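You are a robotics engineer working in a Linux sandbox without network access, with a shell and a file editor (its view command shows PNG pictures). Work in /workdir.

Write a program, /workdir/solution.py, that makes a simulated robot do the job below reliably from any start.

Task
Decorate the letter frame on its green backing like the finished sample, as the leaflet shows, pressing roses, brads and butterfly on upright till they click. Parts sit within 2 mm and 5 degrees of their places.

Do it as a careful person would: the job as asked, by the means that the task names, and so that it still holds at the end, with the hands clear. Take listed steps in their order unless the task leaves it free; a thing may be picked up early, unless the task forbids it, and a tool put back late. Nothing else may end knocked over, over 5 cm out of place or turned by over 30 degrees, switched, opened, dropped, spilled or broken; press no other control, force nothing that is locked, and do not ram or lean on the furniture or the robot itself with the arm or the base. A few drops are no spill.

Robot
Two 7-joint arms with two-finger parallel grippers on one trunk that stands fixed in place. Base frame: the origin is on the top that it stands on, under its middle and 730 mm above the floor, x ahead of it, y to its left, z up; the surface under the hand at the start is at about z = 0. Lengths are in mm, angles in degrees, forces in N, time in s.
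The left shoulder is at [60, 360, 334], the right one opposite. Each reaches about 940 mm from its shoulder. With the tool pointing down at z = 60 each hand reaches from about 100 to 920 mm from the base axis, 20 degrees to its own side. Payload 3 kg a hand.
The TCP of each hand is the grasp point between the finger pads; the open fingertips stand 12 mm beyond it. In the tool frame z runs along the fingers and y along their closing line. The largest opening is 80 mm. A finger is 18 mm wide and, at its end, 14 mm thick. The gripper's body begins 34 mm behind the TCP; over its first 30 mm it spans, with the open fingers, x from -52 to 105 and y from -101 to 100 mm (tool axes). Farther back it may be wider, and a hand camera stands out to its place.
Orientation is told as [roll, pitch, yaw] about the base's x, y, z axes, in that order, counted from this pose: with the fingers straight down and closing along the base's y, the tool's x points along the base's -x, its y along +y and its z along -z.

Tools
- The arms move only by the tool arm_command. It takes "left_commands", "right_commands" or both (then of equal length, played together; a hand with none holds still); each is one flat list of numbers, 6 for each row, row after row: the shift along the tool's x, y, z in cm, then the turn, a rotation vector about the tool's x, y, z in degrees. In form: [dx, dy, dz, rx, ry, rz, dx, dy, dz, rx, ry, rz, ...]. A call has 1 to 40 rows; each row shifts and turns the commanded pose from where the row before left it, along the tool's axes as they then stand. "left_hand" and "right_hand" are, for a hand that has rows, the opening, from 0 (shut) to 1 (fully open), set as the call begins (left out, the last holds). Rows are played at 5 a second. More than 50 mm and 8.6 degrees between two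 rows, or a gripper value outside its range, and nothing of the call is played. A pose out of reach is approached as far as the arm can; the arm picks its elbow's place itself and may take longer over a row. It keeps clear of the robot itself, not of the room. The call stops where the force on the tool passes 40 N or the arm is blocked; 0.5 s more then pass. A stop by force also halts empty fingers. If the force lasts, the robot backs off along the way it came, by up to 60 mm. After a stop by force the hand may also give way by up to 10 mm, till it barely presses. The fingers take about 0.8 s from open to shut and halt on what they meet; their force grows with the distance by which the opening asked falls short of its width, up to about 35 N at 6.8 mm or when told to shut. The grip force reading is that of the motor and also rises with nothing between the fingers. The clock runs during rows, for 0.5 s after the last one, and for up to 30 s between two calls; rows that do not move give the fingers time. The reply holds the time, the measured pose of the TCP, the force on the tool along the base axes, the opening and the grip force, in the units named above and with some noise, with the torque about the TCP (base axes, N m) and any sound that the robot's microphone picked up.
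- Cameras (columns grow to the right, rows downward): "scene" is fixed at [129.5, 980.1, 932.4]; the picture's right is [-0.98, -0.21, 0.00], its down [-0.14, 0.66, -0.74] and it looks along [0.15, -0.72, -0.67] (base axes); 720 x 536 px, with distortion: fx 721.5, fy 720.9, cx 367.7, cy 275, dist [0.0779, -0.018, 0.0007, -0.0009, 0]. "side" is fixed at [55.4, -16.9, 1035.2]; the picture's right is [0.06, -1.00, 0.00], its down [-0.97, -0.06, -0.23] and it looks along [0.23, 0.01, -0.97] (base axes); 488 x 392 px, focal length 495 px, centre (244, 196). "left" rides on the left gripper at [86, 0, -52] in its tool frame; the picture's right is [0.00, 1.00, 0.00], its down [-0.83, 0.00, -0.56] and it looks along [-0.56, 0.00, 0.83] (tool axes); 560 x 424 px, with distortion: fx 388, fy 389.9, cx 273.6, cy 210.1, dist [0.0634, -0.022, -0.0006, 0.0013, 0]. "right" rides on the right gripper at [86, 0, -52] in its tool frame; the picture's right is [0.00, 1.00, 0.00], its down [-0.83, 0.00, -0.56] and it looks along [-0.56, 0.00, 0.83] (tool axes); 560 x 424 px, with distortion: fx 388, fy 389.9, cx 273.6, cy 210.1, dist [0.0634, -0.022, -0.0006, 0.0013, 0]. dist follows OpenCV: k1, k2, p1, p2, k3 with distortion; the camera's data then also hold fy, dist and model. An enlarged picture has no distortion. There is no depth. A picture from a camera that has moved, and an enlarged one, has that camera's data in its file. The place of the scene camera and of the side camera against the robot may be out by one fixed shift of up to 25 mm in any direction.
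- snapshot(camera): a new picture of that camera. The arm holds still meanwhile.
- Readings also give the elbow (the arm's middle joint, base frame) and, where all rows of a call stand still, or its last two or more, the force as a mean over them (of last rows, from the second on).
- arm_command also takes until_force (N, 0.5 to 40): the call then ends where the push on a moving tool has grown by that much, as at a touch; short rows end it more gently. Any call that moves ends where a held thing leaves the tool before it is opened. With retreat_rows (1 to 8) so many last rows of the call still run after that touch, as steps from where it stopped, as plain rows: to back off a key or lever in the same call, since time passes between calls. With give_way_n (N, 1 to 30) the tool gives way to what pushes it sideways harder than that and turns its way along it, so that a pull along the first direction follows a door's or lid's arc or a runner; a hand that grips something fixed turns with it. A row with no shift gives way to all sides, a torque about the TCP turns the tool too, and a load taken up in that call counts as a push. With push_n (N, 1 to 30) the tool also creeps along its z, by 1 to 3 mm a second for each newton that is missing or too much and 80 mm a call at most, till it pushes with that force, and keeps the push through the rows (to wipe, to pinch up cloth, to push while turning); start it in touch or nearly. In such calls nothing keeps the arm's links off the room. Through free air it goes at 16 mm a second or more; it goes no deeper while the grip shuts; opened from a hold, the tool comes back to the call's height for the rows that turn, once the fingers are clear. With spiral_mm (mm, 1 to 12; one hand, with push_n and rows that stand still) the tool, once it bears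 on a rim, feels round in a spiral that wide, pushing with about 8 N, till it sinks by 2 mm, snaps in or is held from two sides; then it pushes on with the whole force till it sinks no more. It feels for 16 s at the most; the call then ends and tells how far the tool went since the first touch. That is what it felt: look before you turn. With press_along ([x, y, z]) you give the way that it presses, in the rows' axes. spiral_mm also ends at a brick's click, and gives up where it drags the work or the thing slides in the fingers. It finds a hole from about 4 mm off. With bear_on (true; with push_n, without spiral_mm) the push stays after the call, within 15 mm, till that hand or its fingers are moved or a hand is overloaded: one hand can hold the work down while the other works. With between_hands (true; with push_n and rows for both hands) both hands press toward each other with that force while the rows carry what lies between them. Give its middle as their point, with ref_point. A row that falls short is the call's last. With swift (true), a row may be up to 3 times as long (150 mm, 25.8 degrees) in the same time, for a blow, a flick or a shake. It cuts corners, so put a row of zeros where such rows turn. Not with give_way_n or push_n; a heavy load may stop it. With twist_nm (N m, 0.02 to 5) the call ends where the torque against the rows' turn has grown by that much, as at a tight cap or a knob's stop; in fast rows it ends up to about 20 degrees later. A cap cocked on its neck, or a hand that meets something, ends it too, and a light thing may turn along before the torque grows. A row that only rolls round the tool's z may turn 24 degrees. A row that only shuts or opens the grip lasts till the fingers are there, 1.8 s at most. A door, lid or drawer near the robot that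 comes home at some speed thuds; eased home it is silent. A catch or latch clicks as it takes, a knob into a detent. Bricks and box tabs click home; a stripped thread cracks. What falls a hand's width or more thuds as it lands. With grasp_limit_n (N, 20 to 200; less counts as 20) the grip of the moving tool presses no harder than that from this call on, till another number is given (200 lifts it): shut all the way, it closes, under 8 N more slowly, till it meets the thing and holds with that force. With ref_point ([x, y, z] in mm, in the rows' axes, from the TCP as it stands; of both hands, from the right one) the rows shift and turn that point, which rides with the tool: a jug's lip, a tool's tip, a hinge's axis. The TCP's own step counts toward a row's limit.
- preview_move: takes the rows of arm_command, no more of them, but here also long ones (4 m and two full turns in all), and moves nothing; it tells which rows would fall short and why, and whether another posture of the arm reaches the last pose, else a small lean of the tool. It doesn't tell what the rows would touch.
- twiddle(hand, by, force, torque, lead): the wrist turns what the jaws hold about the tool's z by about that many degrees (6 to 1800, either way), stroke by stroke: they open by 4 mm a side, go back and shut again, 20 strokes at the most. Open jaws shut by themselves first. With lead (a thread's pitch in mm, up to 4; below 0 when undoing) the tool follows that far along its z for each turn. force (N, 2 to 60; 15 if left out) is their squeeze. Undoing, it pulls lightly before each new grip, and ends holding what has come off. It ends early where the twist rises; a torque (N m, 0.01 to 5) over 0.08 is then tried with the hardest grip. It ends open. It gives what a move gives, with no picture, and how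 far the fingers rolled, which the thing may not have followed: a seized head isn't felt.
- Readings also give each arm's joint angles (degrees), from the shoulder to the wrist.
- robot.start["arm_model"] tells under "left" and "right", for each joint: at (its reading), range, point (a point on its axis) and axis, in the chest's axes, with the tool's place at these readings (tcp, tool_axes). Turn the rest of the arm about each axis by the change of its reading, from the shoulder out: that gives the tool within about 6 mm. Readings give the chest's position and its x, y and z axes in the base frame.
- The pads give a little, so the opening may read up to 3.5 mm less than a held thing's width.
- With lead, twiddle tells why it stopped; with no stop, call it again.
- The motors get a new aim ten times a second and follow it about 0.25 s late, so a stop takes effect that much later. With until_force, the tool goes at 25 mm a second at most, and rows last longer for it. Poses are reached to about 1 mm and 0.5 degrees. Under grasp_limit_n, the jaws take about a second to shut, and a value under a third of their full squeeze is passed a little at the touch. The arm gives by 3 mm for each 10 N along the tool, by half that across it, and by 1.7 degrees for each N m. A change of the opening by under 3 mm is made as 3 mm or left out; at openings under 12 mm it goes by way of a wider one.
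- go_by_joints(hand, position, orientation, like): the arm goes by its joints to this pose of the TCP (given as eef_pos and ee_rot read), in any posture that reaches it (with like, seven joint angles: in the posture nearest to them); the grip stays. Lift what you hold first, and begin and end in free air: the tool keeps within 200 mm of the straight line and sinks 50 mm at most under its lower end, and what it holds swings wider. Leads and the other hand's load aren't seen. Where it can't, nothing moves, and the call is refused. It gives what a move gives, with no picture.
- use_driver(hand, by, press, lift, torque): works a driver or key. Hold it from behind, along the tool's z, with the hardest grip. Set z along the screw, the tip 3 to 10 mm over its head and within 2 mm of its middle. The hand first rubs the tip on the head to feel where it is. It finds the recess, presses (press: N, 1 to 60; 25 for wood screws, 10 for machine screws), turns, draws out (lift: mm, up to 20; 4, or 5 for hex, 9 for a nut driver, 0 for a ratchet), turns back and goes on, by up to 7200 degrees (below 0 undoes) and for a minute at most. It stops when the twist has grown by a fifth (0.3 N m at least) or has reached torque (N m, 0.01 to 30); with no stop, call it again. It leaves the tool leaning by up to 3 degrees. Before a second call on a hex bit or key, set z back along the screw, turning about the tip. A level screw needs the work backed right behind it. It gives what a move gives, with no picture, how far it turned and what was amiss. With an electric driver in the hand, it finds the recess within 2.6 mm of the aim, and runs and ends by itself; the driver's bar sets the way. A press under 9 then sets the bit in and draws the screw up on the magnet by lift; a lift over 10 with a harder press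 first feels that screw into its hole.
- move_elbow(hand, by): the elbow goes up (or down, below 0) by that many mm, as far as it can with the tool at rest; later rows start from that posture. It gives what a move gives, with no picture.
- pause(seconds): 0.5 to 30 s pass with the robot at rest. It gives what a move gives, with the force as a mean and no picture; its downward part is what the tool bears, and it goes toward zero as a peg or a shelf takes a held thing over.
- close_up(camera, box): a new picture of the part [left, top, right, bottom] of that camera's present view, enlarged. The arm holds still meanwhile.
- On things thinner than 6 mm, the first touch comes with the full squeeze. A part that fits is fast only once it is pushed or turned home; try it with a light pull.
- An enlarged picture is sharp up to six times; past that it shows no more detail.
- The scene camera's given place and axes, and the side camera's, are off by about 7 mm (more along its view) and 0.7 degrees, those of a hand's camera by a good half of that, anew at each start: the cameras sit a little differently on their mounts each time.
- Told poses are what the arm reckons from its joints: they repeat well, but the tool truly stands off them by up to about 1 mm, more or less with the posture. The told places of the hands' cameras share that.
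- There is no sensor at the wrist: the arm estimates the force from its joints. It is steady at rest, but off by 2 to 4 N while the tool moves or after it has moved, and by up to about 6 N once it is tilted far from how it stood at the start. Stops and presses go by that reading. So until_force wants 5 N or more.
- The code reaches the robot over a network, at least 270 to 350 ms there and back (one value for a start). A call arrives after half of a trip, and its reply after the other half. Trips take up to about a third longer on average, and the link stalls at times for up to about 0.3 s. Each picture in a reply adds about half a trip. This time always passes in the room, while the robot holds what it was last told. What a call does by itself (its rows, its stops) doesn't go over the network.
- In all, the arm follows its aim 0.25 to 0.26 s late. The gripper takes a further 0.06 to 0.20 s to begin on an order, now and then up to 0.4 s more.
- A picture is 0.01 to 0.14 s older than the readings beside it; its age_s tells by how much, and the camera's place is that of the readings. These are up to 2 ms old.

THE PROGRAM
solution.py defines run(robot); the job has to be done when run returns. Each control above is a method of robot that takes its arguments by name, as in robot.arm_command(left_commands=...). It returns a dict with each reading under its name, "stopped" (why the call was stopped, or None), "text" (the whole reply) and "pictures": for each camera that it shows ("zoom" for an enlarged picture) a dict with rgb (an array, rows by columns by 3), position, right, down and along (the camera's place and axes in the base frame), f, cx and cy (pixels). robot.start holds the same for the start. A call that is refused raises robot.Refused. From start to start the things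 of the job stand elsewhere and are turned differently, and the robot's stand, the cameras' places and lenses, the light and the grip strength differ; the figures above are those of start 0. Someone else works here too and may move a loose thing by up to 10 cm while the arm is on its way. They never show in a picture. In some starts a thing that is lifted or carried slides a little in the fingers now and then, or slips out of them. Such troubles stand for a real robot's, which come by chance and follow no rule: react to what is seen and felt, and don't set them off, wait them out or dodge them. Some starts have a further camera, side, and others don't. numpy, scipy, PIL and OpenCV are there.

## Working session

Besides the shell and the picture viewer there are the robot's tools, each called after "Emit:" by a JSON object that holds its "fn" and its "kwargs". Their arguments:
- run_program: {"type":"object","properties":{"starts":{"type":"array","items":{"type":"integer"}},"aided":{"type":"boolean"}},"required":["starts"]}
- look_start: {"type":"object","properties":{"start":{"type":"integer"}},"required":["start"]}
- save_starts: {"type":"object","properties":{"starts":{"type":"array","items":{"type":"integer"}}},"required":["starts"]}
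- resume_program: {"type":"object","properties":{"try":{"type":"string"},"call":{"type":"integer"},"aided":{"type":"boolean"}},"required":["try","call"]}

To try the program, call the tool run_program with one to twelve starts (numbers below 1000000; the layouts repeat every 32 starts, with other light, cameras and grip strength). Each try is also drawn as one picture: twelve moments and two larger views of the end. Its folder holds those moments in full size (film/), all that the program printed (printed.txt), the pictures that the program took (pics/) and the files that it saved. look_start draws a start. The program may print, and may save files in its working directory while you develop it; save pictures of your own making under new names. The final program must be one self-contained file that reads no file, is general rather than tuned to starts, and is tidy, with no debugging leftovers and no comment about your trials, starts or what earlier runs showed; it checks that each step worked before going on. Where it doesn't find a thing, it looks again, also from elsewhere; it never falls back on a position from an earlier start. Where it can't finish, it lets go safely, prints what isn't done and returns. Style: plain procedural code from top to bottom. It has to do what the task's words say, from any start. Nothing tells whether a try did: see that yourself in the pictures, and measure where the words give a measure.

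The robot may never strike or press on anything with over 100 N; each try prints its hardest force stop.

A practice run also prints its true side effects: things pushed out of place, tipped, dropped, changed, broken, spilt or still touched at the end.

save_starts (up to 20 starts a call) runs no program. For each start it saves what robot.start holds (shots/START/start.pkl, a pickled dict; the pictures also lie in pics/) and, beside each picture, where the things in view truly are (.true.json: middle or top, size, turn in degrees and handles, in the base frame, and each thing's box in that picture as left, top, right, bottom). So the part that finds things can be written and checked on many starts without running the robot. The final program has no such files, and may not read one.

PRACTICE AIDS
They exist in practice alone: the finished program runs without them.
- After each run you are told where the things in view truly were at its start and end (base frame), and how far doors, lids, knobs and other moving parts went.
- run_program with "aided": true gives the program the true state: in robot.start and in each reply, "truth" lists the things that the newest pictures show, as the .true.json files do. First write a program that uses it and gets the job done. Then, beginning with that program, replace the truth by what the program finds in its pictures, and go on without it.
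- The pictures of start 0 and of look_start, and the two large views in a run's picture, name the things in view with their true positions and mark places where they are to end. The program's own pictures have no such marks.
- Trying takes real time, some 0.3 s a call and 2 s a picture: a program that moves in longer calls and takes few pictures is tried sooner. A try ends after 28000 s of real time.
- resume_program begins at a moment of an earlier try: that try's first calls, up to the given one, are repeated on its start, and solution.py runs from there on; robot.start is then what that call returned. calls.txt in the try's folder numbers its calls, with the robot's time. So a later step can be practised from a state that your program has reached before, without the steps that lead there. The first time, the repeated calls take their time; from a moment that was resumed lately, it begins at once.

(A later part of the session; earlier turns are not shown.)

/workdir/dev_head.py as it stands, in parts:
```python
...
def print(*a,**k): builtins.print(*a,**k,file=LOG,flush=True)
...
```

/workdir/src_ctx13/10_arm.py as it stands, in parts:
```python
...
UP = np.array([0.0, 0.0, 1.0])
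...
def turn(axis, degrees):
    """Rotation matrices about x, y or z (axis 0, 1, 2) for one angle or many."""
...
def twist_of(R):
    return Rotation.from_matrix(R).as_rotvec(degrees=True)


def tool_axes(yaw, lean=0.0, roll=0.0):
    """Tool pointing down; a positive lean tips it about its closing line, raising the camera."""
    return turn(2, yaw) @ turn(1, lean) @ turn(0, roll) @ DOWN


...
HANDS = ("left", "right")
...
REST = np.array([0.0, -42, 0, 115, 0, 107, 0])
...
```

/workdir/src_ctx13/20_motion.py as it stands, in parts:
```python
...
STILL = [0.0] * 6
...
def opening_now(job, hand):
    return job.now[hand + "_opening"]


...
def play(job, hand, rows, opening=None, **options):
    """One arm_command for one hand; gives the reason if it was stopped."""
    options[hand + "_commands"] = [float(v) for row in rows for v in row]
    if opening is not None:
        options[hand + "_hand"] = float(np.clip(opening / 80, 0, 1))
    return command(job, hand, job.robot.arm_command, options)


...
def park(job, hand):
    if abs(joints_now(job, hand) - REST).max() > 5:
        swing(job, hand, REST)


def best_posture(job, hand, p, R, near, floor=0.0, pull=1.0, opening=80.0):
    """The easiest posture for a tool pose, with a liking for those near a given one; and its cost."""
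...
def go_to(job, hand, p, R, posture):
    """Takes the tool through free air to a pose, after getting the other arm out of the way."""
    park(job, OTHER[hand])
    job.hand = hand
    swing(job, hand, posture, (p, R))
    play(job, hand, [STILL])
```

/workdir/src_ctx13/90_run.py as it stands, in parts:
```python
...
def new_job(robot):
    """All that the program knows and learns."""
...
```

```bash
cd /workdir && cat src/30_pictures.py src/44_kinds.py src/50_spotting.py
```

```text
# ---------------------------------------------------------------- pictures

CAMERA_PLACE = np.array([86.0, 0.0, -52.0])
CAMERA_AXES = np.array([[0, 1, 0], [-1, 0, 0], [0, 0, 1]]) @ turn(1, 34.26)
FINGER_BLOCKS = [(-0.3, 15.5, -10, 13), (8, 22, -22, -6), (13, 29, -40, -16)]


def view_of(picture, fix, cast, tcp, opening):
    """A picture with its camera's corrected place, the slopes of its colours and what the fingers hide."""
    R = twist(twist_of(np.array([picture[k] for k in ("right", "down", "along")], float).T @ CAMERA_AXES))
    view = SimpleNamespace(rgb=picture["rgb"], f=picture["f"], centre=np.array([picture["cx"], picture["cy"]]),
                           tool=(tcp, R), opening=opening, cast=cast, directions=None)
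    view.tones = cv2.GaussianBlur(np.log(view.rgb.astype(np.float32) + 20), (0, 0), 0.9)
    view.slopes = [cv2.Sobel(view.tones, -1, dx, 1 - dx, scale=1 / 8) for dx in (1, 0)]
    view.grain = 0.008 + 1.5 * np.median(norm(view.slopes[0], axis=2))
    correct(view, fix)
    view.hidden = np.zeros(view.rgb.shape[:2], np.uint8)
    for side in (-1, 1):
        for inner, outer, back, front in FINGER_BLOCKS:
            block = [(x, side * (opening / 2 + y), z) for x in (-10, 10) for y in (inner, outer) for z in (back, front)]
            cv2.fillConvexPoly(view.hidden, cv2.convexHull(project(view, block @ R.T + tcp).astype(np.int32)), 1)
    return view


def correct(view, fix):
    """Applies a camera's mounting error: a shift and a turn, both in its own axes."""
    p, R = view.tool
    view.position = p + R @ (CAMERA_PLACE + fix[:3] @ CAMERA_AXES)
    view.axes = twist(fix[3:]).T @ CAMERA_AXES @ R.T


def project(view, points):
    q = (points - view.position) @ view.axes.T
    return q[..., :2] / np.maximum(q[..., 2:], 1) * view.f + view.centre


def on_level(view, pixels, z):
    """Where the rays through these pixels meet a level plane."""
    rays = (pixels - view.centre) / view.f @ view.axes[:2] + view.axes[2]
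    return view.position + rays * (z - view.position[2]) / rays[..., 2:]


def sample(image, pixels):
    """The image's values at a table of pixel places; zero outside it."""
    return cv2.remap(image, pixels.astype(np.float32), None, cv2.INTER_LINEAR)


def in_picture(view, pixels, margin=2):
    return ((pixels > margin) & (pixels < np.array(view.rgb.shape[1::-1]) - 1 - margin)).all(-1)


def photograph(job, hand, point=None, size=None):
    """A picture by a hand's camera: its whole view, or enlarged to show so many mm round a point."""
    box = np.array([0.0, 0, 560, 420])
    if point is not None:
        p, R = pose(job, hand)
        q = CAMERA_AXES @ (R.T @ (point - p) - CAMERA_PLACE)
        lens, fix = job.lens[hand], job.fix[hand]
        q = twist(fix[3:]).T @ (q - fix[:3])
        half = np.clip(size / 2 * lens["f"] / q[2], 35, 210) * np.array([4 / 3, 1])
        middle = np.clip(q[:2] / q[2] * lens["f"] + [lens["cx"], lens["cy"]], half, [560, 424] - half)
        box = np.clip(np.r_[middle - half, middle + half], 0, [560, 424, 560, 424])
    picture = job.robot.close_up(camera=hand, box=box.tolist())["pictures"]["zoom"]
    return view_of(picture, job.fix[hand], job.cast[hand], pose(job, hand)[0], opening_now(job, hand))


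def viewpoint(point, yaw, lean, slant, distance):
    """The tool's pose from which its camera sees a point from that far, slanted that much from the vertical."""
    R = tool_axes(yaw, lean)
    return point + distance * turn(2, yaw) @ turn(1, -slant) @ UP - R @ CAMERA_PLACE, R


def stand_to_see(job, hands, point, stances, yaws=range(0, 360, 30)):
    """Takes a camera to the handiest of these stances (lean, slant, distance; the first is liked best)."""
    choices = []
    for hand in hands:
        for rank, stance in enumerate(stances):
            for yaw in yaws:
                p, R = viewpoint(point, yaw, *stance)
                if min(room_distance(job, p), column_distance(hand, p)) > 15:
                    J, cost = best_posture(job, hand, p, R, joints_now(job, hand), CRUISE_FLOOR)
                    choices.append((cost + 1.5 * rank, hand, yaw, J, p, R))
            if choices and min(c[0] for c in choices) < 1.5 * rank + 2.5:
                break
    for cost, hand, yaw, J, p, R in sorted(choices, key=lambda c: c[0])[:6]:
        if cost < 20:
            try:
                go_to(job, hand, p, R, J)
                return hand, yaw
            except Setback as trouble:
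                print(f"Trying another viewpoint: {trouble}")
    raise Setback("no viewpoint can be reached")
SHAPES = make_shapes()


def kind_of(name, tint, tips, grips, waist=None, tipped=(), period=360, press=None, force=25, squeeze=80):
    """What there is to know about a kind of part.

    tint: its colour; tips: the lowest level for the fingertips, the one that its seat needs, and the highest;
    grips: the middle, direction and width of each grip that suits its seat;
    waist: where a round part is held when it lies tipped over; tipped: the tilts at which it then rests;
    press: how it is pressed on, if it is to click; force and squeeze: how hard and how far the fingers may shut on it.
    """
    return SimpleNamespace(shape=SHAPES[name], tint=np.array(tint), tips=tips, grips=grips, waist=waist, tipped=tipped, period=period,
                           press=press, force=force, squeeze=squeeze, soft=squeeze < 6)


def brad_kind(name, tint, width, waist, tipped, period=360, press="from above"):
    """A brad's rim has sixteen facets; it keeps its turn only when gripped across two of them."""
    grips = [(0, 0, angle, width) for angle in np.arange(11.25, 180, 22.5)]
    return kind_of(name, tint, (2.5, 4, 5.8), grips, waist, tipped, period, press, 40)


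def rose_kind(name, tint, width, waist, tilt, press="held", squeeze=7.5):
    grips = [(0, 0, angle, width) for angle in range(0, 180, 15)]
    return kind_of(name, tint, (5, 6, 9), grips, waist, (tilt, 180), 360, press, 25, squeeze)


KINDS = {
    "frame": kind_of("frame", (-0.05, 0.03), (1.6, 1.6, 3), [(-60, 4, 0, 44), (60, 4, 0, 44), (0, 81, 90, 42), (0, -77, 90, 50)]),
    "curled swirl": kind_of("curled swirl", (0.40, -0.28), (3, 3, 6), [(1.9, -16.2, 44, 12.3), (0, 12, 0, 28.5)]),
    "long swirl": kind_of("long swirl", (0.42, -0.30), (3, 3, 6), [(8.4, 0.1, 174, 12.6), (6.6, -8.1, 164, 13)]),
    "letter": kind_of("letter", (0.44, -0.42), (6, 9.5, 10.3), [(0, 4, 0, 45.6)]),
    "butterfly": kind_of("butterfly", (0.53, -0.56), (4.5, 7, 7.8), [(0, -1.1, 90, 26.5)], press="from above"),
    "collar": kind_of("collar", (-0.13, -0.43), (2, 2, 3),
                      [(*turn(2, a)[:2, 0] * 2.5, a + 1.4, 48.9) for a in range(0, 360, 72)], tipped=(28, 50), period=72, squeeze=0.9),
    "pearl": brad_kind("pearl", (0.10, -0.10), 14, 7, (98, 125, 150, 175), 1, "held"),
    "brass brad": brad_kind("brass brad", (0.39, -0.64), 17.6, 5, (33, 90, 180)),
    "steel brad": brad_kind("steel brad", (0.12, -0.08), 17.6, 5, (33, 90, 180)),
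    "teal rose": rose_kind("teal rose", (-0.32, -0.21), 23.6, 12, 62),
    "pink rose": rose_kind("pink rose", (0.52, 0.02), 32, 13, 45),
    "cream rose": rose_kind("cream rose", (0.11, -0.32), 35.8, 14, 38, "from above", 2.8)}

# The leaflet's order: each part, what it sits on, its place there, and how far its pegs stand up.
DESIGN = [
    ("frame", "backing", (0, 0, 0), 8),
    ("curled swirl", "frame", (-65, 70, 8), 5), ("long swirl", "frame", (65, -60, 8), 5), ("letter", "backing", (0, 0, 0), 5),
    ("butterfly", "frame", (0, 81, 8), 5), ("collar", "frame", (60, 40, 8), 13), ("collar", "frame", (-60, -26, 8), 13),
    ("pearl", "frame", (70, 78, 8), 5), ("pearl", "frame", (47, 89, 8), 5),
    ("brass brad", "frame", (-20, -75, 8), 5), ("steel brad", "frame", (4, -75, 8), 5), ("steel brad", "frame", (28, -75, 8), 5),
    ("teal rose", "frame", (-62, 21, 8), 5), ("teal rose", "frame", (63, -5, 8), 5), ("teal rose", "frame", (-55, -78, 8), 5),
    ("pink rose", "frame", (60, 40, 16), 5), ("cream rose", "frame", (-60, -26, 16), 5)]
FRAME_PEGS = [(-74, 78, 13), (-59, 50, 13), (72.5, -45, 13), (63, -84, 13)] + [
    (u, v, z + rise) for kind, base, (u, v, z), rise in DESIGN if base == "frame" and "swirl" not in kind]
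ORANGE_TINT = np.array([0.40, -0.635])
# ---------------------------------------------------------------- telling which part lies how

def direction_maps(view):
    """For eight directions of an edge's normal, how good such an edge is at each pixel."""
    if view.directions is None:
        gx, gy = view.slopes
        xx, xy, yy = ((a * b).sum(2) for a, b in ((gx, gx), (gx, gy), (gy, gy)))
        worth = edge_worth(view, np.sqrt(xx + yy)) * (view.hidden == 0)
        cos, sin = (xx - yy) / (xx + yy + 1e-9), 2 * xy / (xx + yy + 1e-9)
        view.directions = [np.float32(worth * (0.5 + 0.5 * (cos * np.cos(a) + sin * np.sin(a))) ** 4) for a in np.arange(8) * np.pi / 4]
    return view.directions


def resting(shape, R, point):
    """The origin of a part that is turned like this and rests with its middle over a point of a level surface."""
    p = point - R @ shape.middle
    p[2] = point[2] - (shape.cloud @ R[2]).min()
    return p


def scan(view, shape, turns, point, reach, keep=3):
    """The likeliest poses of a part that rests within reach of a point, turned in one of these ways."""
    scale = view.f / ((point - view.position) @ view.axes[2])
    cell = max(scale * (0.3 + shape.radius / 24), 1.0)
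    span, pad = int(reach * scale / cell) + 1, int((reach + 1.5 * shape.radius + 20) * scale / cell) + 3
    corner = project(view, point) - pad * cell
    width = np.ones((int(cell * 0.8) * 2 + 1,) * 2, np.uint8)
    shrink = np.array([[cell, 0, corner[0]], [0, cell, corner[1]]])
    maps = [cv2.warpAffine(cv2.dilate(m, width), shrink, (2 * pad, 2 * pad), flags=cv2.WARP_INVERSE_MAP) for m in direction_maps(view)]
    maps = np.array([cv2.GaussianBlur(m, (0, 0), 0.6) - 0.7 * cv2.blur(m, (9, 9)) for m in maps])
    windows = np.lib.stride_tricks.sliding_window_view(maps, (2 * span + 1,) * 2, (1, 2))
    ranked = []
    for R in turns:
        p = resting(shape, R, point)
        pixels, normals, _ = expected_edges(view, shape, p, R, 70)
        x, y = np.clip(np.rint((pixels - corner) / cell).astype(int) - span, 0, windows.shape[1] - 1).T
        votes = windows[np.rint(heading(normals.T) / 22.5).astype(int) % 8, y, x].mean(0)
        shift = (np.array(np.unravel_index(votes.argmax(), votes.shape))[::-1] - span) * cell
        middle = p + R @ shape.middle
        ranked.append((votes.max(), p + on_level(view, project(view, middle) + shift, middle[2]) - middle, R))
    return [(p, R) for _, p, R in sorted(ranked, key=lambda r: -r[0])[:keep]]


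def ways_to_lie(kind, tipped):
    """The turns in which a kind of part may rest: on its underside, or tipped over."""
    spec = KINDS[kind]
    if not tipped:
        return turn(2, np.arange(0, spec.period, np.clip(260 / spec.shape.radius, 3, 12)))
    return [turn(2, yaw) @ turn(0, tilt) @ turn(2, spin) for tilt in spec.tipped for yaw in range(0, 360, 15)
            for spin in range(0, spec.period, 18 if tilt < 80 else 360)]


def outline_of(view, shape, p, R):
    """A mask of where a part shows in a picture."""
    return paint(np.zeros_like(view.hidden), shape, project(view, shape.cloud @ R.T + p))


def without(view, parts, margin=2.0):
    """The same picture with these parts, and so many mm round them, counted as hidden."""
    hidden = view.hidden.copy()
    for part in parts:
        depth = (part.p - view.position) @ view.axes[2]
        if depth > 40:
            width = 2 * int(margin * view.f / depth + 0.5) + 1
            hidden |= cv2.dilate(outline_of(view, SHAPES[part.kind], part.p, part.R), np.ones((width, width), np.uint8))
    return SimpleNamespace(**{**vars(view), "hidden": hidden, "directions": None})


def tint_under(view, mask):
    """How much redder and how much bluer than green a picture is under a mask."""
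    tone = np.log(np.add(cv2.mean(view.rgb, cv2.erode(mask, None) & ~view.hidden)[:3], 4))
    return tone[::2] - tone[1] - view.cast


def ink_on_underside(view, p, R):
    """How much of the ring round a brad's hole, which should be plain, is much darker than the rest."""
    places = np.concatenate([at_heights(circle(radius, count=24), 0)[0] for radius in (3.8, 5, 6.2, 7.4)]) @ R.T + p
    pixels = project(view, places)
    tones = sample(view.tones[..., 0], pixels[None])[0][in_picture(view, pixels) & ~behind_fingers(view, pixels)]
    return np.mean(tones < np.median(tones) - 0.4) if len(tones) else 0.0


def appraise(view, kind, p, R):
    """A guess at a part, with the share of its edges that show, how far its colour is off, and its merit.

    Any straight edge looks much like a brad on its rim, and any disc like one upside down, so these need more proof.
    """
    shape = SHAPES[kind]
    pixels, normals, depths = expected_edges(view, shape, p, R)
    scale = view.f / depths
    worth = nearby_edges(view, pixels, normals, scale, max(0.35, 1.2 / scale.mean()))[1]
    apart = norm(pixels[:, None] - pixels, axis=2) / scale.mean()
    length = 2.5 * (1 + shape.radius / 40) / np.exp(-0.5 * (apart / (1 + shape.radius / 40)) ** 2).sum(1)
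    seen = length * (in_picture(view, pixels) & ~behind_fingers(view, pixels))
    off = norm(tint_under(view, outline_of(view, shape, p, R)) - KINDS[kind].tint)
    share = seen @ worth / max(seen.sum(), min(0.6 * length.sum(), 250))
    facing, on_rim = unit(view.position - p) @ R[:, 2], "brad" in kind and abs(R[2, 2]) < 0.35
    merit = seen.sum() * (share - 0.3 - 6 * max(off - (0.15 if on_rim else 0.08), 0) ** 2) - 6 * on_rim
    if len(shape.under) and facing < -0.45:
        merit -= 10 * max(0.6 - worth[-len(HOLE):].mean(), 0) / 0.6
    if "brad" in kind and facing < -0.15:
        merit -= 120 * ink_on_underside(view, p, R)
    return SimpleNamespace(kind=kind, p=p, R=R, share=share, off=off, merit=merit)


def guess_near(view, kind, p, R):
    """The appraised pose in which a kind of part suits the picture best, starting from a rough one."""
    first = 1 + SHAPES[kind].radius / 30
    p, R, _ = refine([view], SHAPES[kind], p, R, [0, 0, 1, 0.06, 0.06, 0], (first, first, 1, 1, 0.6, 0.6, 0.4, 0.3, 0.3))
    return appraise(view, kind, p, R)


def merit_of(part):
    return part.merit


def spot_frame(view):
    """The frame, found by its grey-blue colour even where only some of it shows; None if it is not there."""
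    places, [(tones, seen)] = mosaic([view], on_level(view, view.centre, 14)[:2], (900, 900), 14, 3)
    tones = cv2.blur(tones, (3, 3))
    likeness = seen * np.clip(2 - norm(tones[..., ::2] - tones[..., 1:2] - view.cast - KINDS["frame"].tint, axis=2) / 0.08, -1, 1)
    cells = np.stack(np.meshgrid(*[np.arange(-150, 151, 3)] * 2, indexing="ij"), -1)
    matches = []
    for yaw in range(0, 180, 3):
        q = cells @ turn(2, yaw)[:2, :2]
        border = within(q, 164, 204) & ~within(q, 76, 112)
        match = cv2.filter2D(np.float32(likeness), -1, np.float32(1.3 * border - 0.3 * within(q, 194, 234)), borderType=0)
        matches.append((match.max(), yaw, places[np.unravel_index(match.argmax(), match.shape)] - 8 * UP))
    _, yaw, p = max(matches, key=lambda match: match[0])
    fits = [refine([view], SHAPES["frame"], p, turn(2, yaw + flip), [0, 0, 0.5, 0.5, 0.5, 0], (6, 5, 4, 3, 2, 1.5, 1, 1, 0.6, 0.4))
            for flip in (0, 180)]
    best = max((appraise(view, "frame", p, R) for p, R, _ in fits), key=merit_of)
    return best if best.share > 0.55 and best.off < 0.2 and best.merit > 80 else None


def face_of_brad(view, brad):
    """A tipped brad's outline is much the same from both ends, so its letter or its hole has to tell which way it faces."""
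    shape, middle = SHAPES[brad.kind], middle_of(brad)
    guesses = [brad]
    for flip in (0, 180):
        turns = [brad.R @ turn(0, flip) @ turn(2, spin) for spin in range(0, 360, 15)]
        rough = sorted((appraise(view, brad.kind, middle - R @ shape.middle, R) for R in turns), key=merit_of)
        guesses += [guess_near(view, brad.kind, guess.p, guess.R) for guess in rough[-3:]]
    return max(guesses, key=merit_of)


def identify(view, kinds, point, reach):
    """The part of one of these kinds that lies within reach of a point; None if nothing suits."""
    def tried(kinds, tipped):
        return [guess_near(view, kind, p, R) for kind in kinds if KINDS[kind].tipped or not tipped
                for p, R in scan(view, SHAPES[kind], ways_to_lie(kind, tipped), point, reach + 0.7 * SHAPES[kind].radius)]

    best = max(tried(kinds, False), key=merit_of)
    sure = best.share > 0.7 and best.off < 0.15
    tipped = tried([best.kind] if sure else kinds, True)
    brads = [guess for guess in tipped if "brad" in guess.kind and tilt_of(guess.R) > 45 and guess.share > 0.6 and guess.off < 0.4]
    tipped += [face_of_brad(view, brad) for brad in sorted(brads, key=lambda brad: brad.off - brad.share)[:2]]
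    best = max([best] + tipped, key=merit_of)
    return best if best.share > 0.42 and best.merit > 13 else None


def measure(views, part):
    """Settles a part's pose from two pictures, trying the depths and turns that one picture leaves in doubt."""
    shape, middle = SHAPES[part.kind], middle_of(part)
    starts = [(middle + depth * unit(views[0].position - middle), part.R, FINE_STEPS) for depth in (0, 3, -3, 6, -6)]
    turns = [part.R]
    if "brad" in part.kind:
        turns += [part.R @ turn(2, 180)]
    elif not KINDS[part.kind].waist:
        turns += [twist(12 * np.array(axis)) @ part.R for axis in ((1, 0, 0), (-1, 0, 0), (0, 1, 0), (0, -1, 0))]
    fits = []
    for start, R, steps in starts + [(middle, R, (2.5, 2, 1.5, 1) + FINE_STEPS) for R in turns]:
        p, R, _ = refine(views, shape, start - R @ shape.middle, R, [0, 0, 0.1, 0.02, 0.02, 0], steps)
        fits.append([appraise(view, part.kind, p, R) for view in views])
    best = max(fits, key=lambda fit: sum(map(merit_of, fit)))
    part.p, part.R = best[0].p, best[0].R
    return np.mean([guess.share for guess in best])
```

```bash
cd /workdir && cat build.py mkresume.py; cat t7.py | head -60
```

```text
import glob,sys
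def source(skip=()):
    return '\n\n'.join(open(f).read().rstrip()+'\n' for f in sorted(glob.glob('/workdir/src/*.py')) if not any(k in f for k in skip))
def load():
    import types; m=types.ModuleType('sol'); exec(compile(source(),'sol','exec'),m.__dict__); return m
if __name__=='__main__':
    s=source()
    for f in sys.argv[1:]: s+='\n\n'+open(f).read()
    open('/workdir/solution.py','w').write(s)
# python3 mkresume.py run seat_index [extra.py]  -> solution.py that resumes there; prints the call number
import sys,pickle,base64,zlib,build
from vw import rundir
def states(r):
    f=open(rundir(r)+'/states.pkl','rb'); L=[]
    while True:
        try: L.append(pickle.load(f))
        except EOFError: return L
def write(blob,body):
    s=build.source()+'\n\n'+open('dev_head.py').read()+f'''
import base64,zlib
def _run(robot):
    job=SimpleNamespace(**pickle.loads(zlib.decompress(base64.b64decode({base64.b64encode(zlib.compress(blob))!r}))),robot=Spy(robot),now=robot.start); DEV.job=job; DEV.longest=9000
    body(job)
'''+body
    open('solution.py','w').write(s)
if __name__=='__main__':
    k=int(sys.argv[2]); n,i,blob=[s for s in states(sys.argv[1]) if s[1]==k][0]
    last=int(sys.argv[3]) if len(sys.argv)>3 and sys.argv[3].isdigit() else 17
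    write(blob,open(sys.argv[3]).read() if len(sys.argv)>3 and not sys.argv[3].isdigit() else f'''
def body(job):
    for seat in job.seats[{k}:{last}]:
        if can_take_part(job,seat): fill(job,seat)
    for hand in HANDS: attempt(park,job,hand)
''')
    print('call',n)
from inst import *
import json,time,sys
YB=json.load(open('yb.json'))
def lean_of(R): return np.degrees(np.arctan2(R[2,0],-R[2,2]))
def mkjob(s):
    job=SimpleNamespace(backing=SimpleNamespace(kind='backing',p=np.array([350.,YB[s],14]),R=turn(2,-90)),fixed_cameras=[],load={h:NO_LOAD for h in HANDS},calibrated=list(HANDS),hand='left',failures=[],loose=[],
      seats=[SimpleNamespace(kind=k,base=b,place=np.array(p,float),rise=r,part=None,detours=0,drags=0) for k,b,p,r in DESIGN],now={h+'_joint angles':REST for h in HANDS})
    for t in json.load(open(f'shots/{s}/pics/000_scene.true.json'))['things']:
        if t['name'] not in KIND: continue
        p,R=origin(t); k=KIND[t['name']]
        if t['tilt']>13 and KINDS[k].waist:
            R=turn(2,np.random.uniform(0,360))@turn(0,t['tilt']); c=np.array(t['centre'],float); p=resting(SH[k],R,grounded(job,c))
        elif t['tilt']>0: p[2]=level_at(job,p[None],8)[0]
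        job.loose.append(SimpleNamespace(kind=k,p=p,R=R,merit=50,tilt=t['tilt']))
    return job
if __name__=='__main__':
  np.random.seed(0); T=[]
  for s in range(int(sys.argv[1]),int(sys.argv[2])):
    job=mkjob(s)
    for seat in job.seats:
        c=[p for p in job.loose if p.kind==seat.kind]
        if c:
            part=c[0]; r=min(norm(part.p[:2]-[60,y]) for y in (356.4,-356.4)); t=time.time()
            try:
                pl=best_plan(job,part,seat); T.append(time.time()-t)
                if pl.cost>14 and not 35<pl.cost<50: print(s,part.kind,part.p.round().tolist(),'r',round(r),'tilt',part.tilt,pl.hand[0],'cost',round(pl.cost),'lean',round(lean_of(pl.R)),'direct' if pl.turns is not None else 'stage')
                if pl.turns is None: T.append(-1)
            except Setback as e: print(s,part.kind,part.p.round(),'r',round(r),'FAIL')
            forget(job,part)
        p,R=seat_pose(job,seat); seat.part=SimpleNamespace(kind=seat.kind,p=p,R=R)
  T=np.array(T); print('staged',(T<0).sum(),'time',T[T>0].mean(),T.max())
```

```bash
cd /workdir && cat > exp_keep.py <<'E'

def _run(robot):
    job=new_job(robot); job.backing.p=np.array([350.,95,14]); job.calibrated=list(HANDS)
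    C=np.array([60,356.4,0]); out=[]
    def rows_for(p0,R0,p,R,step,n):
        rows=[np.r_[R0.T@(p-p0)/10,twist_of(R0.T@R)]]+[np.r_[R.T@step/10,0,0,0]]*n
        return [float(v) for r in rows for v in r]
    def first_short(hand,p,R,step,n=39):
        p0,R0=job.aim[hand]
        t=robot.preview_move(**{hand+'_commands':rows_for(p0,R0,p,R,step,n)})['text']
        m=re.search(r'row (\d+): ([^;)]*)',t)
        if not out: print(t)
        return (int(m.group(1))-1,m.group(2)) if m else (None,t[-80:])
    def probe(hand,ang,dyaw,lean,z,side=0.0):
        o=turn(2,ang)[:,0]; R=tool_axes(ang+dyaw,lean); off=side*R[:,1]
        k,why=first_short(hand,C+190*o+z*UP+off,R,-2.5*o)
        if not k: r=None
        else:
            r0=190-2.5*(k-1)
            k2,why=first_short(hand,C+(r0+.5)*o+z*UP+off,R,-0.25*o,16)
            r=r0+.5-0.25*(k2-1) if k2 else r0
        out.append((hand,ang,dyaw,lean,z,side,opening_now(job,hand),r)); print('PROBE',out[-1],why[:50])
    hand='right'; R=tool_axes(-26,30); p=C+230*turn(2,-26)[:,0]+110*UP
    go_to(job,hand,p,R,best_posture(job,hand,p,R,REST)[0])
    for op in (0,23,80):
        play(job,hand,[STILL]*6,op)
        if op<80:
            for lean,z in ((54,22),(54,30),(54,40),(54,47),(54,55),(54,70),(45,22),(50,22),(58,26),(62,32),(70,42),(25,22),(0,20),(-11,20),(-22,21)):
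                probe(hand,-26,0,lean,z)
            for dyaw in (-45,-30,-15,15,30,45): probe(hand,-26,dyaw,54,22)
            for ang in (-60,-45,-10,10): probe(hand,ang,0,54,22)
        else:
            for lean,z in ((54,22),(45,22),(35,22),(25,22),(0,20),(-11,20),(-22,21),(-26,22)):
                for dyaw in (0,15,26,40): probe(hand,-26,dyaw,lean,z,-47)
    pickle.dump(out,open('probes.pkl','wb'))
    park(job,hand)
E
python3 build.py dev_head.py exp_keep.py
```

```text
(no output)
```

Emit:
{"fn": "run_program", "kwargs": {"starts": [186], "aided": true}}

```text
start 186: the program ran to its end; ended at 81 s after 158 calls; force stops 0; side effects: none; picture: runs/036_start186/film.png
truly, at the start (base frame, mm): crackled frame middle [360.0, 448.0, 17.0], turned -86.0 degrees; dotted letter middle [418.0, -70.0, 13.0], turned -98.0 degrees; curled swirl middle [293.0, -85.0, 11.0], turned -66.0 degrees; long swirl middle [466.0, -225.0, 11.0], turned -27.0 degrees; leaf collar middle [185.0, -280.0, 5.0], turned -5.0 degrees; leaf collar middle [159.0, -117.0, 5.0], turned 20.0 degrees; cream frame rose middle [265.0, -179.0, 16.0], turned -10.0 degrees; pink frame rose middle [202.0, -29.0, 16.0], turned -172.0 degrees; teal frame rose middle [215.0, -191.0, 15.0], turned 116.0 degrees; teal frame rose middle [378.0, -286.0, 9.0], turned -88.0 degrees; teal frame rose middle [159.0, 45.0, 9.0], turned 87.0 degrees; bronze butterfly middle [180.0, 414.0, 13.0], turned -15.0 degrees; brass letter brad middle [237.0, 309.0, 12.0], turned -7.0 degrees; steel letter brad middle [203.0, 346.0, 12.0], turned -50.0 degrees; steel letter brad middle [413.0, 278.0, 12.0], turned -41.0 degrees; pearl brad middle [249.0, 222.0, 14.0], turned 37.0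 degrees
truly, at the end (base frame, mm): crackled frame middle [360.0, 448.0, 17.0], turned -86.0 degrees; dotted letter middle [418.0, -70.0, 13.0], turned -98.0 degrees; curled swirl middle [293.0, -85.0, 11.0], turned -66.0 degrees; long swirl middle [466.0, -225.0, 11.0], turned -27.0 degrees; leaf collar middle [185.0, -280.0, 5.0], turned -5.0 degrees; leaf collar middle [159.0, -117.0, 5.0], turned 20.0 degrees; cream frame rose middle [265.0, -179.0, 16.0], turned -10.0 degrees; pink frame rose middle [202.0, -29.0, 16.0], turned -172.0 degrees; teal frame rose middle [215.0, -191.0, 15.0], turned 116.0 degrees; teal frame rose middle [378.0, -286.0, 9.0], turned -88.0 degrees; teal frame rose middle [159.0, 45.0, 9.0], turned 87.0 degrees; bronze butterfly middle [180.0, 414.0, 13.0], turned -15.0 degrees; brass letter brad middle [237.0, 309.0, 12.0], turned -7.0 degrees; steel letter brad middle [203.0, 346.0, 12.0], turned -50.0 degrees; steel letter brad middle [413.0, 278.0, 12.0], turned -41.0 degrees; pearl brad middle [249.0, 222.0, 14.0], turned 37.0 degrees
```

```bash
cd /workdir && cut -c1-260 runs/036_start186/log.txt | head -120
```

```text
  [1] t2.2 go_ l [340.6,359.9,608.2] [0.0,-0.1,0.1] F[0.7,-0.6,-0.5] o80.0/0.3 [1,-42,-0,115,-0,107,0]  
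  [2] t4.7 go_ r [266.6,255.9,110.0] [0.3,29.9,-25.6] F[0.7,-0.6,1.1] o80.0/0.0 [49,37,19,104,28,44,69]  
  [3] t5.8 arm r [266.7,255.8,110.0] [0.3,29.9,-25.6] F[0.8,-0.6,1.0] o80.0/0.1   
  [4] t8.8 arm r [266.5,255.9,110.0] [0.0,30.2,-26.1] F[0.6,-1.6,1.2] o0.0/16.5  {'right_hand': 0.0} 
right hand would fall short: row 31, 32, 33, 34, 35, 36, 37, 38, 39, 40 (row 31: the arm would meet the robot's body; short by 4.0 mm and 0.0 degrees; no clear posture reaches the last pose from here)
right hand would fall short: row 1, 5, 6, 7, 8, 9, 10, 11, 12, 13, 14, 15, 16, 17 (row 1: the arm would meet the robot's body; short by 3.0 mm and 0.0 degrees; no clear posture reaches the last pose from here; it does with the tool turned by [-1.0, 12.0, 9.0] 
PROBE ('right', -26, 0, 54, 22, 0.0, 0.0, 117.5) the arm would meet the robot's body
PROBE ('right', -26, 0, 54, 30, 0.0, 0.0, 117.25) the arm would meet the robot's body
PROBE ('right', -26, 0, 54, 40, 0.0, 0.0, 117.0) the arm would meet the robot's body
PROBE ('right', -26, 0, 54, 47, 0.0, 0.0, 115.5) the arm would meet the robot's body
PROBE ('right', -26, 0, 54, 55, 0.0, 0.0, 115.25) the arm would meet the robot's body
PROBE ('right', -26, 0, 54, 70, 0.0, 0.0, 115.25) the arm would meet the robot's body
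PROBE ('right', -26, 0, 45, 22, 0.0, 0.0, 132.75) the arm would meet the robot's body
PROBE ('right', -26, 0, 50, 22, 0.0, 0.0, 124.0) the arm would meet the robot's body
PROBE ('right', -26, 0, 58, 26, 0.0, 0.0, 110.0) the arm would meet the robot's body
PROBE ('right', -26, 0, 62, 32, 0.0, 0.0, 115.0) the arm would meet the robot's body
PROBE ('right', -26, 0, 70, 42, 0.0, 0.0, 114.5) the arm would meet the robot's body
PROBE ('right', -26, 0, 25, 22, 0.0, 0.0, 169.75) the arm would meet the robot's body
PROBE ('right', -26, 0, 0, 20, 0.0, 0.0, None) the arm would meet the robot's body
PROBE ('right', -26, 0, -11, 20, 0.0, 0.0, None) the arm would meet the robot's body
PROBE ('right', -26, 0, -22, 21, 0.0, 0.0, None) the arm would meet the robot's body
PROBE ('right', -26, -45, 54, 22, 0.0, 0.0, 120.0) the arm would meet the robot's body
PROBE ('right', -26, -30, 54, 22, 0.0, 0.0, 119.75) the arm would meet the robot's body
PROBE ('right', -26, -15, 54, 22, 0.0, 0.0, 119.0) the arm would meet the robot's body
PROBE ('right', -26, 15, 54, 22, 0.0, 0.0, 119.0) the arm would meet the robot's body
PROBE ('right', -26, 30, 54, 22, 0.0, 0.0, 119.75) the arm would meet the robot's body
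PROBE ('right', -26, 45, 54, 22, 0.0, 0.0, 120.0) the arm would meet the robot's body
PROBE ('right', -60, 0, 54, 22, 0.0, 0.0, 114.5) the arm would meet the robot's body
PROBE ('right', -45, 0, 54, 22, 0.0, 0.0, 116.75) the arm would meet the robot's body
PROBE ('right', -10, 0, 54, 22, 0.0, 0.0, 117.5) the arm would meet the robot's body
PROBE ('right', 10, 0, 54, 22, 0.0, 0.0, None) the arm is stretched
  [5] t30.2 arm r [266.5,255.9,110.0] [0.0,30.2,-26.1] F[0.6,-1.7,1.2] o22.9/0.1  {'right_hand': 0.29} 
PROBE ('right', -26, 0, 54, 22, 0.0, 22.9, 117.5) the arm would meet the robot's body
PROBE ('right', -26, 0, 54, 30, 0.0, 22.9, 117.25) the arm would meet the robot's body
PROBE ('right', -26, 0, 54, 40, 0.0, 22.9, 117.0) the arm would meet the robot's body
PROBE ('right', -26, 0, 54, 47, 0.0, 22.9, 114.25) the arm would meet the robot's body
PROBE ('right', -26, 0, 54, 55, 0.0, 22.9, 114.25) the arm would meet the robot's body
PROBE ('right', -26, 0, 54, 70, 0.0, 22.9, 114.0) the arm would meet the robot's body
PROBE ('right', -26, 0, 45, 22, 0.0, 22.9, 132.75) the arm would meet the robot's body
PROBE ('right', -26, 0, 50, 22, 0.0, 22.9, 124.0) the arm would meet the robot's body
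PROBE ('right', -26, 0, 58, 26, 0.0, 22.9, 110.0) the arm would meet the robot's body
PROBE ('right', -26, 0, 62, 32, 0.0, 22.9, 115.0) the arm would meet the robot's body
PROBE ('right', -26, 0, 70, 42, 0.0, 22.9, 113.25) the arm would meet the robot's body
PROBE ('right', -26, 0, 25, 22, 0.0, 22.9, 169.75) the arm would meet the robot's body
PROBE ('right', -26, 0, 0, 20, 0.0, 22.9, None) the arm would meet the robot's body
PROBE ('right', -26, 0, -11, 20, 0.0, 22.9, None) the arm would meet the robot's body
PROBE ('right', -26, 0, -22, 21, 0.0, 22.9, None) the arm would meet the robot's body
PROBE ('right', -26, -45, 54, 22, 0.0, 22.9, 120.0) the arm would meet the robot's body
PROBE ('right', -26, -30, 54, 22, 0.0, 22.9, 119.75) the arm would meet the robot's body
PROBE ('right', -26, -15, 54, 22, 0.0, 22.9, 119.0) the arm would meet the robot's body
PROBE ('right', -26, 15, 54, 22, 0.0, 22.9, 119.0) the arm would meet the robot's body
PROBE ('right', -26, 30, 54, 22, 0.0, 22.9, 119.75) the arm would meet the robot's body
PROBE ('right', -26, 45, 54, 22, 0.0, 22.9, 120.0) the arm would meet the robot's body
PROBE ('right', -60, 0, 54, 22, 0.0, 22.9, 114.5) the arm would meet the robot's body
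PROBE ('right', -45, 0, 54, 22, 0.0, 22.9, 116.75) the arm would meet the robot's body
PROBE ('right', -10, 0, 54, 22, 0.0, 22.9, 117.5) the arm would meet the robot's body
PROBE ('right', 10, 0, 54, 22, 0.0, 22.9, None) the arm is stretched
  [6] t52.1 arm r [266.5,255.9,110.0] [0.0,30.2,-26.1] F[0.7,-1.7,1.2] o80.0/0.3  {'right_hand': 1.0} 
PROBE ('right', -26, 0, 54, 22, -47, 80.0, 110.0) the arm would meet the robot's body
PROBE ('right', -26, 15, 54, 22, -47, 80.0, 102.5) the arm would meet the robot's body
PROBE ('right', -26, 26, 54, 22, -47, 80.0, 102.5) the arm would meet the robot's body
PROBE ('right', -26, 40, 54, 22, -47, 80.0, 105.25) the arm would meet the robot's body
PROBE ('right', -26, 0, 45, 22, -47, 80.0, 127.5) the arm would meet the robot's body
PROBE ('right', -26, 15, 45, 22, -47, 80.0, 112.5) the arm would meet the robot's body
PROBE ('right', -26, 26, 45, 22, -47, 80.0, 105.0) the arm would meet the robot's body
PROBE ('right', -26, 40, 45, 22, -47, 80.0, 110.0) every row is in reach
PROBE ('right', -26, 0, 35, 22, -47, 80.0, 142.5) the arm would meet the robot's body
PROBE ('right', -26, 15, 35, 22, -47, 80.0, 127.5) the arm would meet the robot's body
PROBE ('right', -26, 26, 35, 22, -47, 80.0, 113.75) the arm would meet the robot's body
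PROBE ('right', -26, 40, 35, 22, -47, 80.0, 113.75) the arm would meet the robot's body
PROBE ('right', -26, 0, 25, 22, -47, 80.0, 162.25) the arm would meet the robot's body
PROBE ('right', -26, 15, 25, 22, -47, 80.0, 142.5) the arm would meet the robot's body
PROBE ('right', -26, 26, 25, 22, -47, 80.0, 125.0) the arm would meet the robot's body
PROBE ('right', -26, 40, 25, 22, -47, 80.0, 121.25) the arm would meet the robot's body
PROBE ('right', -26, 0, 0, 20, -47, 80.0, None) the arm would meet the robot's body
PROBE ('right', -26, 15, 0, 20, -47, 80.0, 175.0) the arm would meet the robot's body
PROBE ('right', -26, 26, 0, 20, -47, 80.0, 142.5) the arm would meet the robot's body
PROBE ('right', -26, 40, 0, 20, -47, 80.0, 140.75) the arm would meet the robot's body
PROBE ('right', -26, 0, -11, 20, -47, 80.0, None) the arm would meet the robot's body
PROBE ('right', -26, 15, -11, 20, -47, 80.0, 182.5) the arm would meet the robot's body
PROBE ('right', -26, 26, -11, 20, -47, 80.0, 147.5) the arm would meet the robot's body
PROBE ('right', -26, 40, -11, 20, -47, 80.0, 153.5) the arm would meet the robot's body
PROBE ('right', -26, 0, -22, 21, -47, 80.0, None) the arm would meet the robot's body
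PROBE ('right', -26, 15, -22, 21, -47, 80.0, None) the arm would meet the robot's body
PROBE ('right', -26, 26, -22, 21, -47, 80.0, 163.25) the arm would meet the robot's body
PROBE ('right', -26, 40, -22, 21, -47, 80.0, 168.25) the arm would meet the robot's body
PROBE ('right', -26, 0, -26, 22, -47, 80.0, None) the arm would meet the robot's body
PROBE ('right', -26, 15, -26, 22, -47, 80.0, None) the arm would meet the robot's body
PROBE ('right', -26, 26, -26, 22, -47, 80.0, 169.0) the arm would meet the robot's body
PROBE ('right', -26, 40, -26, 22, -47, 80.0, 173.5) the arm would meet the robot's body
  [7] t79.9 go_ r [380.8,-303.9,574.4] [-2.4,0.5,-0.6] F[-0.6,-0.5,0.5] o80.0/0.0 [2,-37,6,117,1,101,8]  
  [8] t81.2 go_ r [340.8,-360.0,608.0] [-0.1,0.0,0.1] F[1.5,-0.2,-1.1] o80.0/0.1 [0,-42,0,115,-0,107,0]  
```

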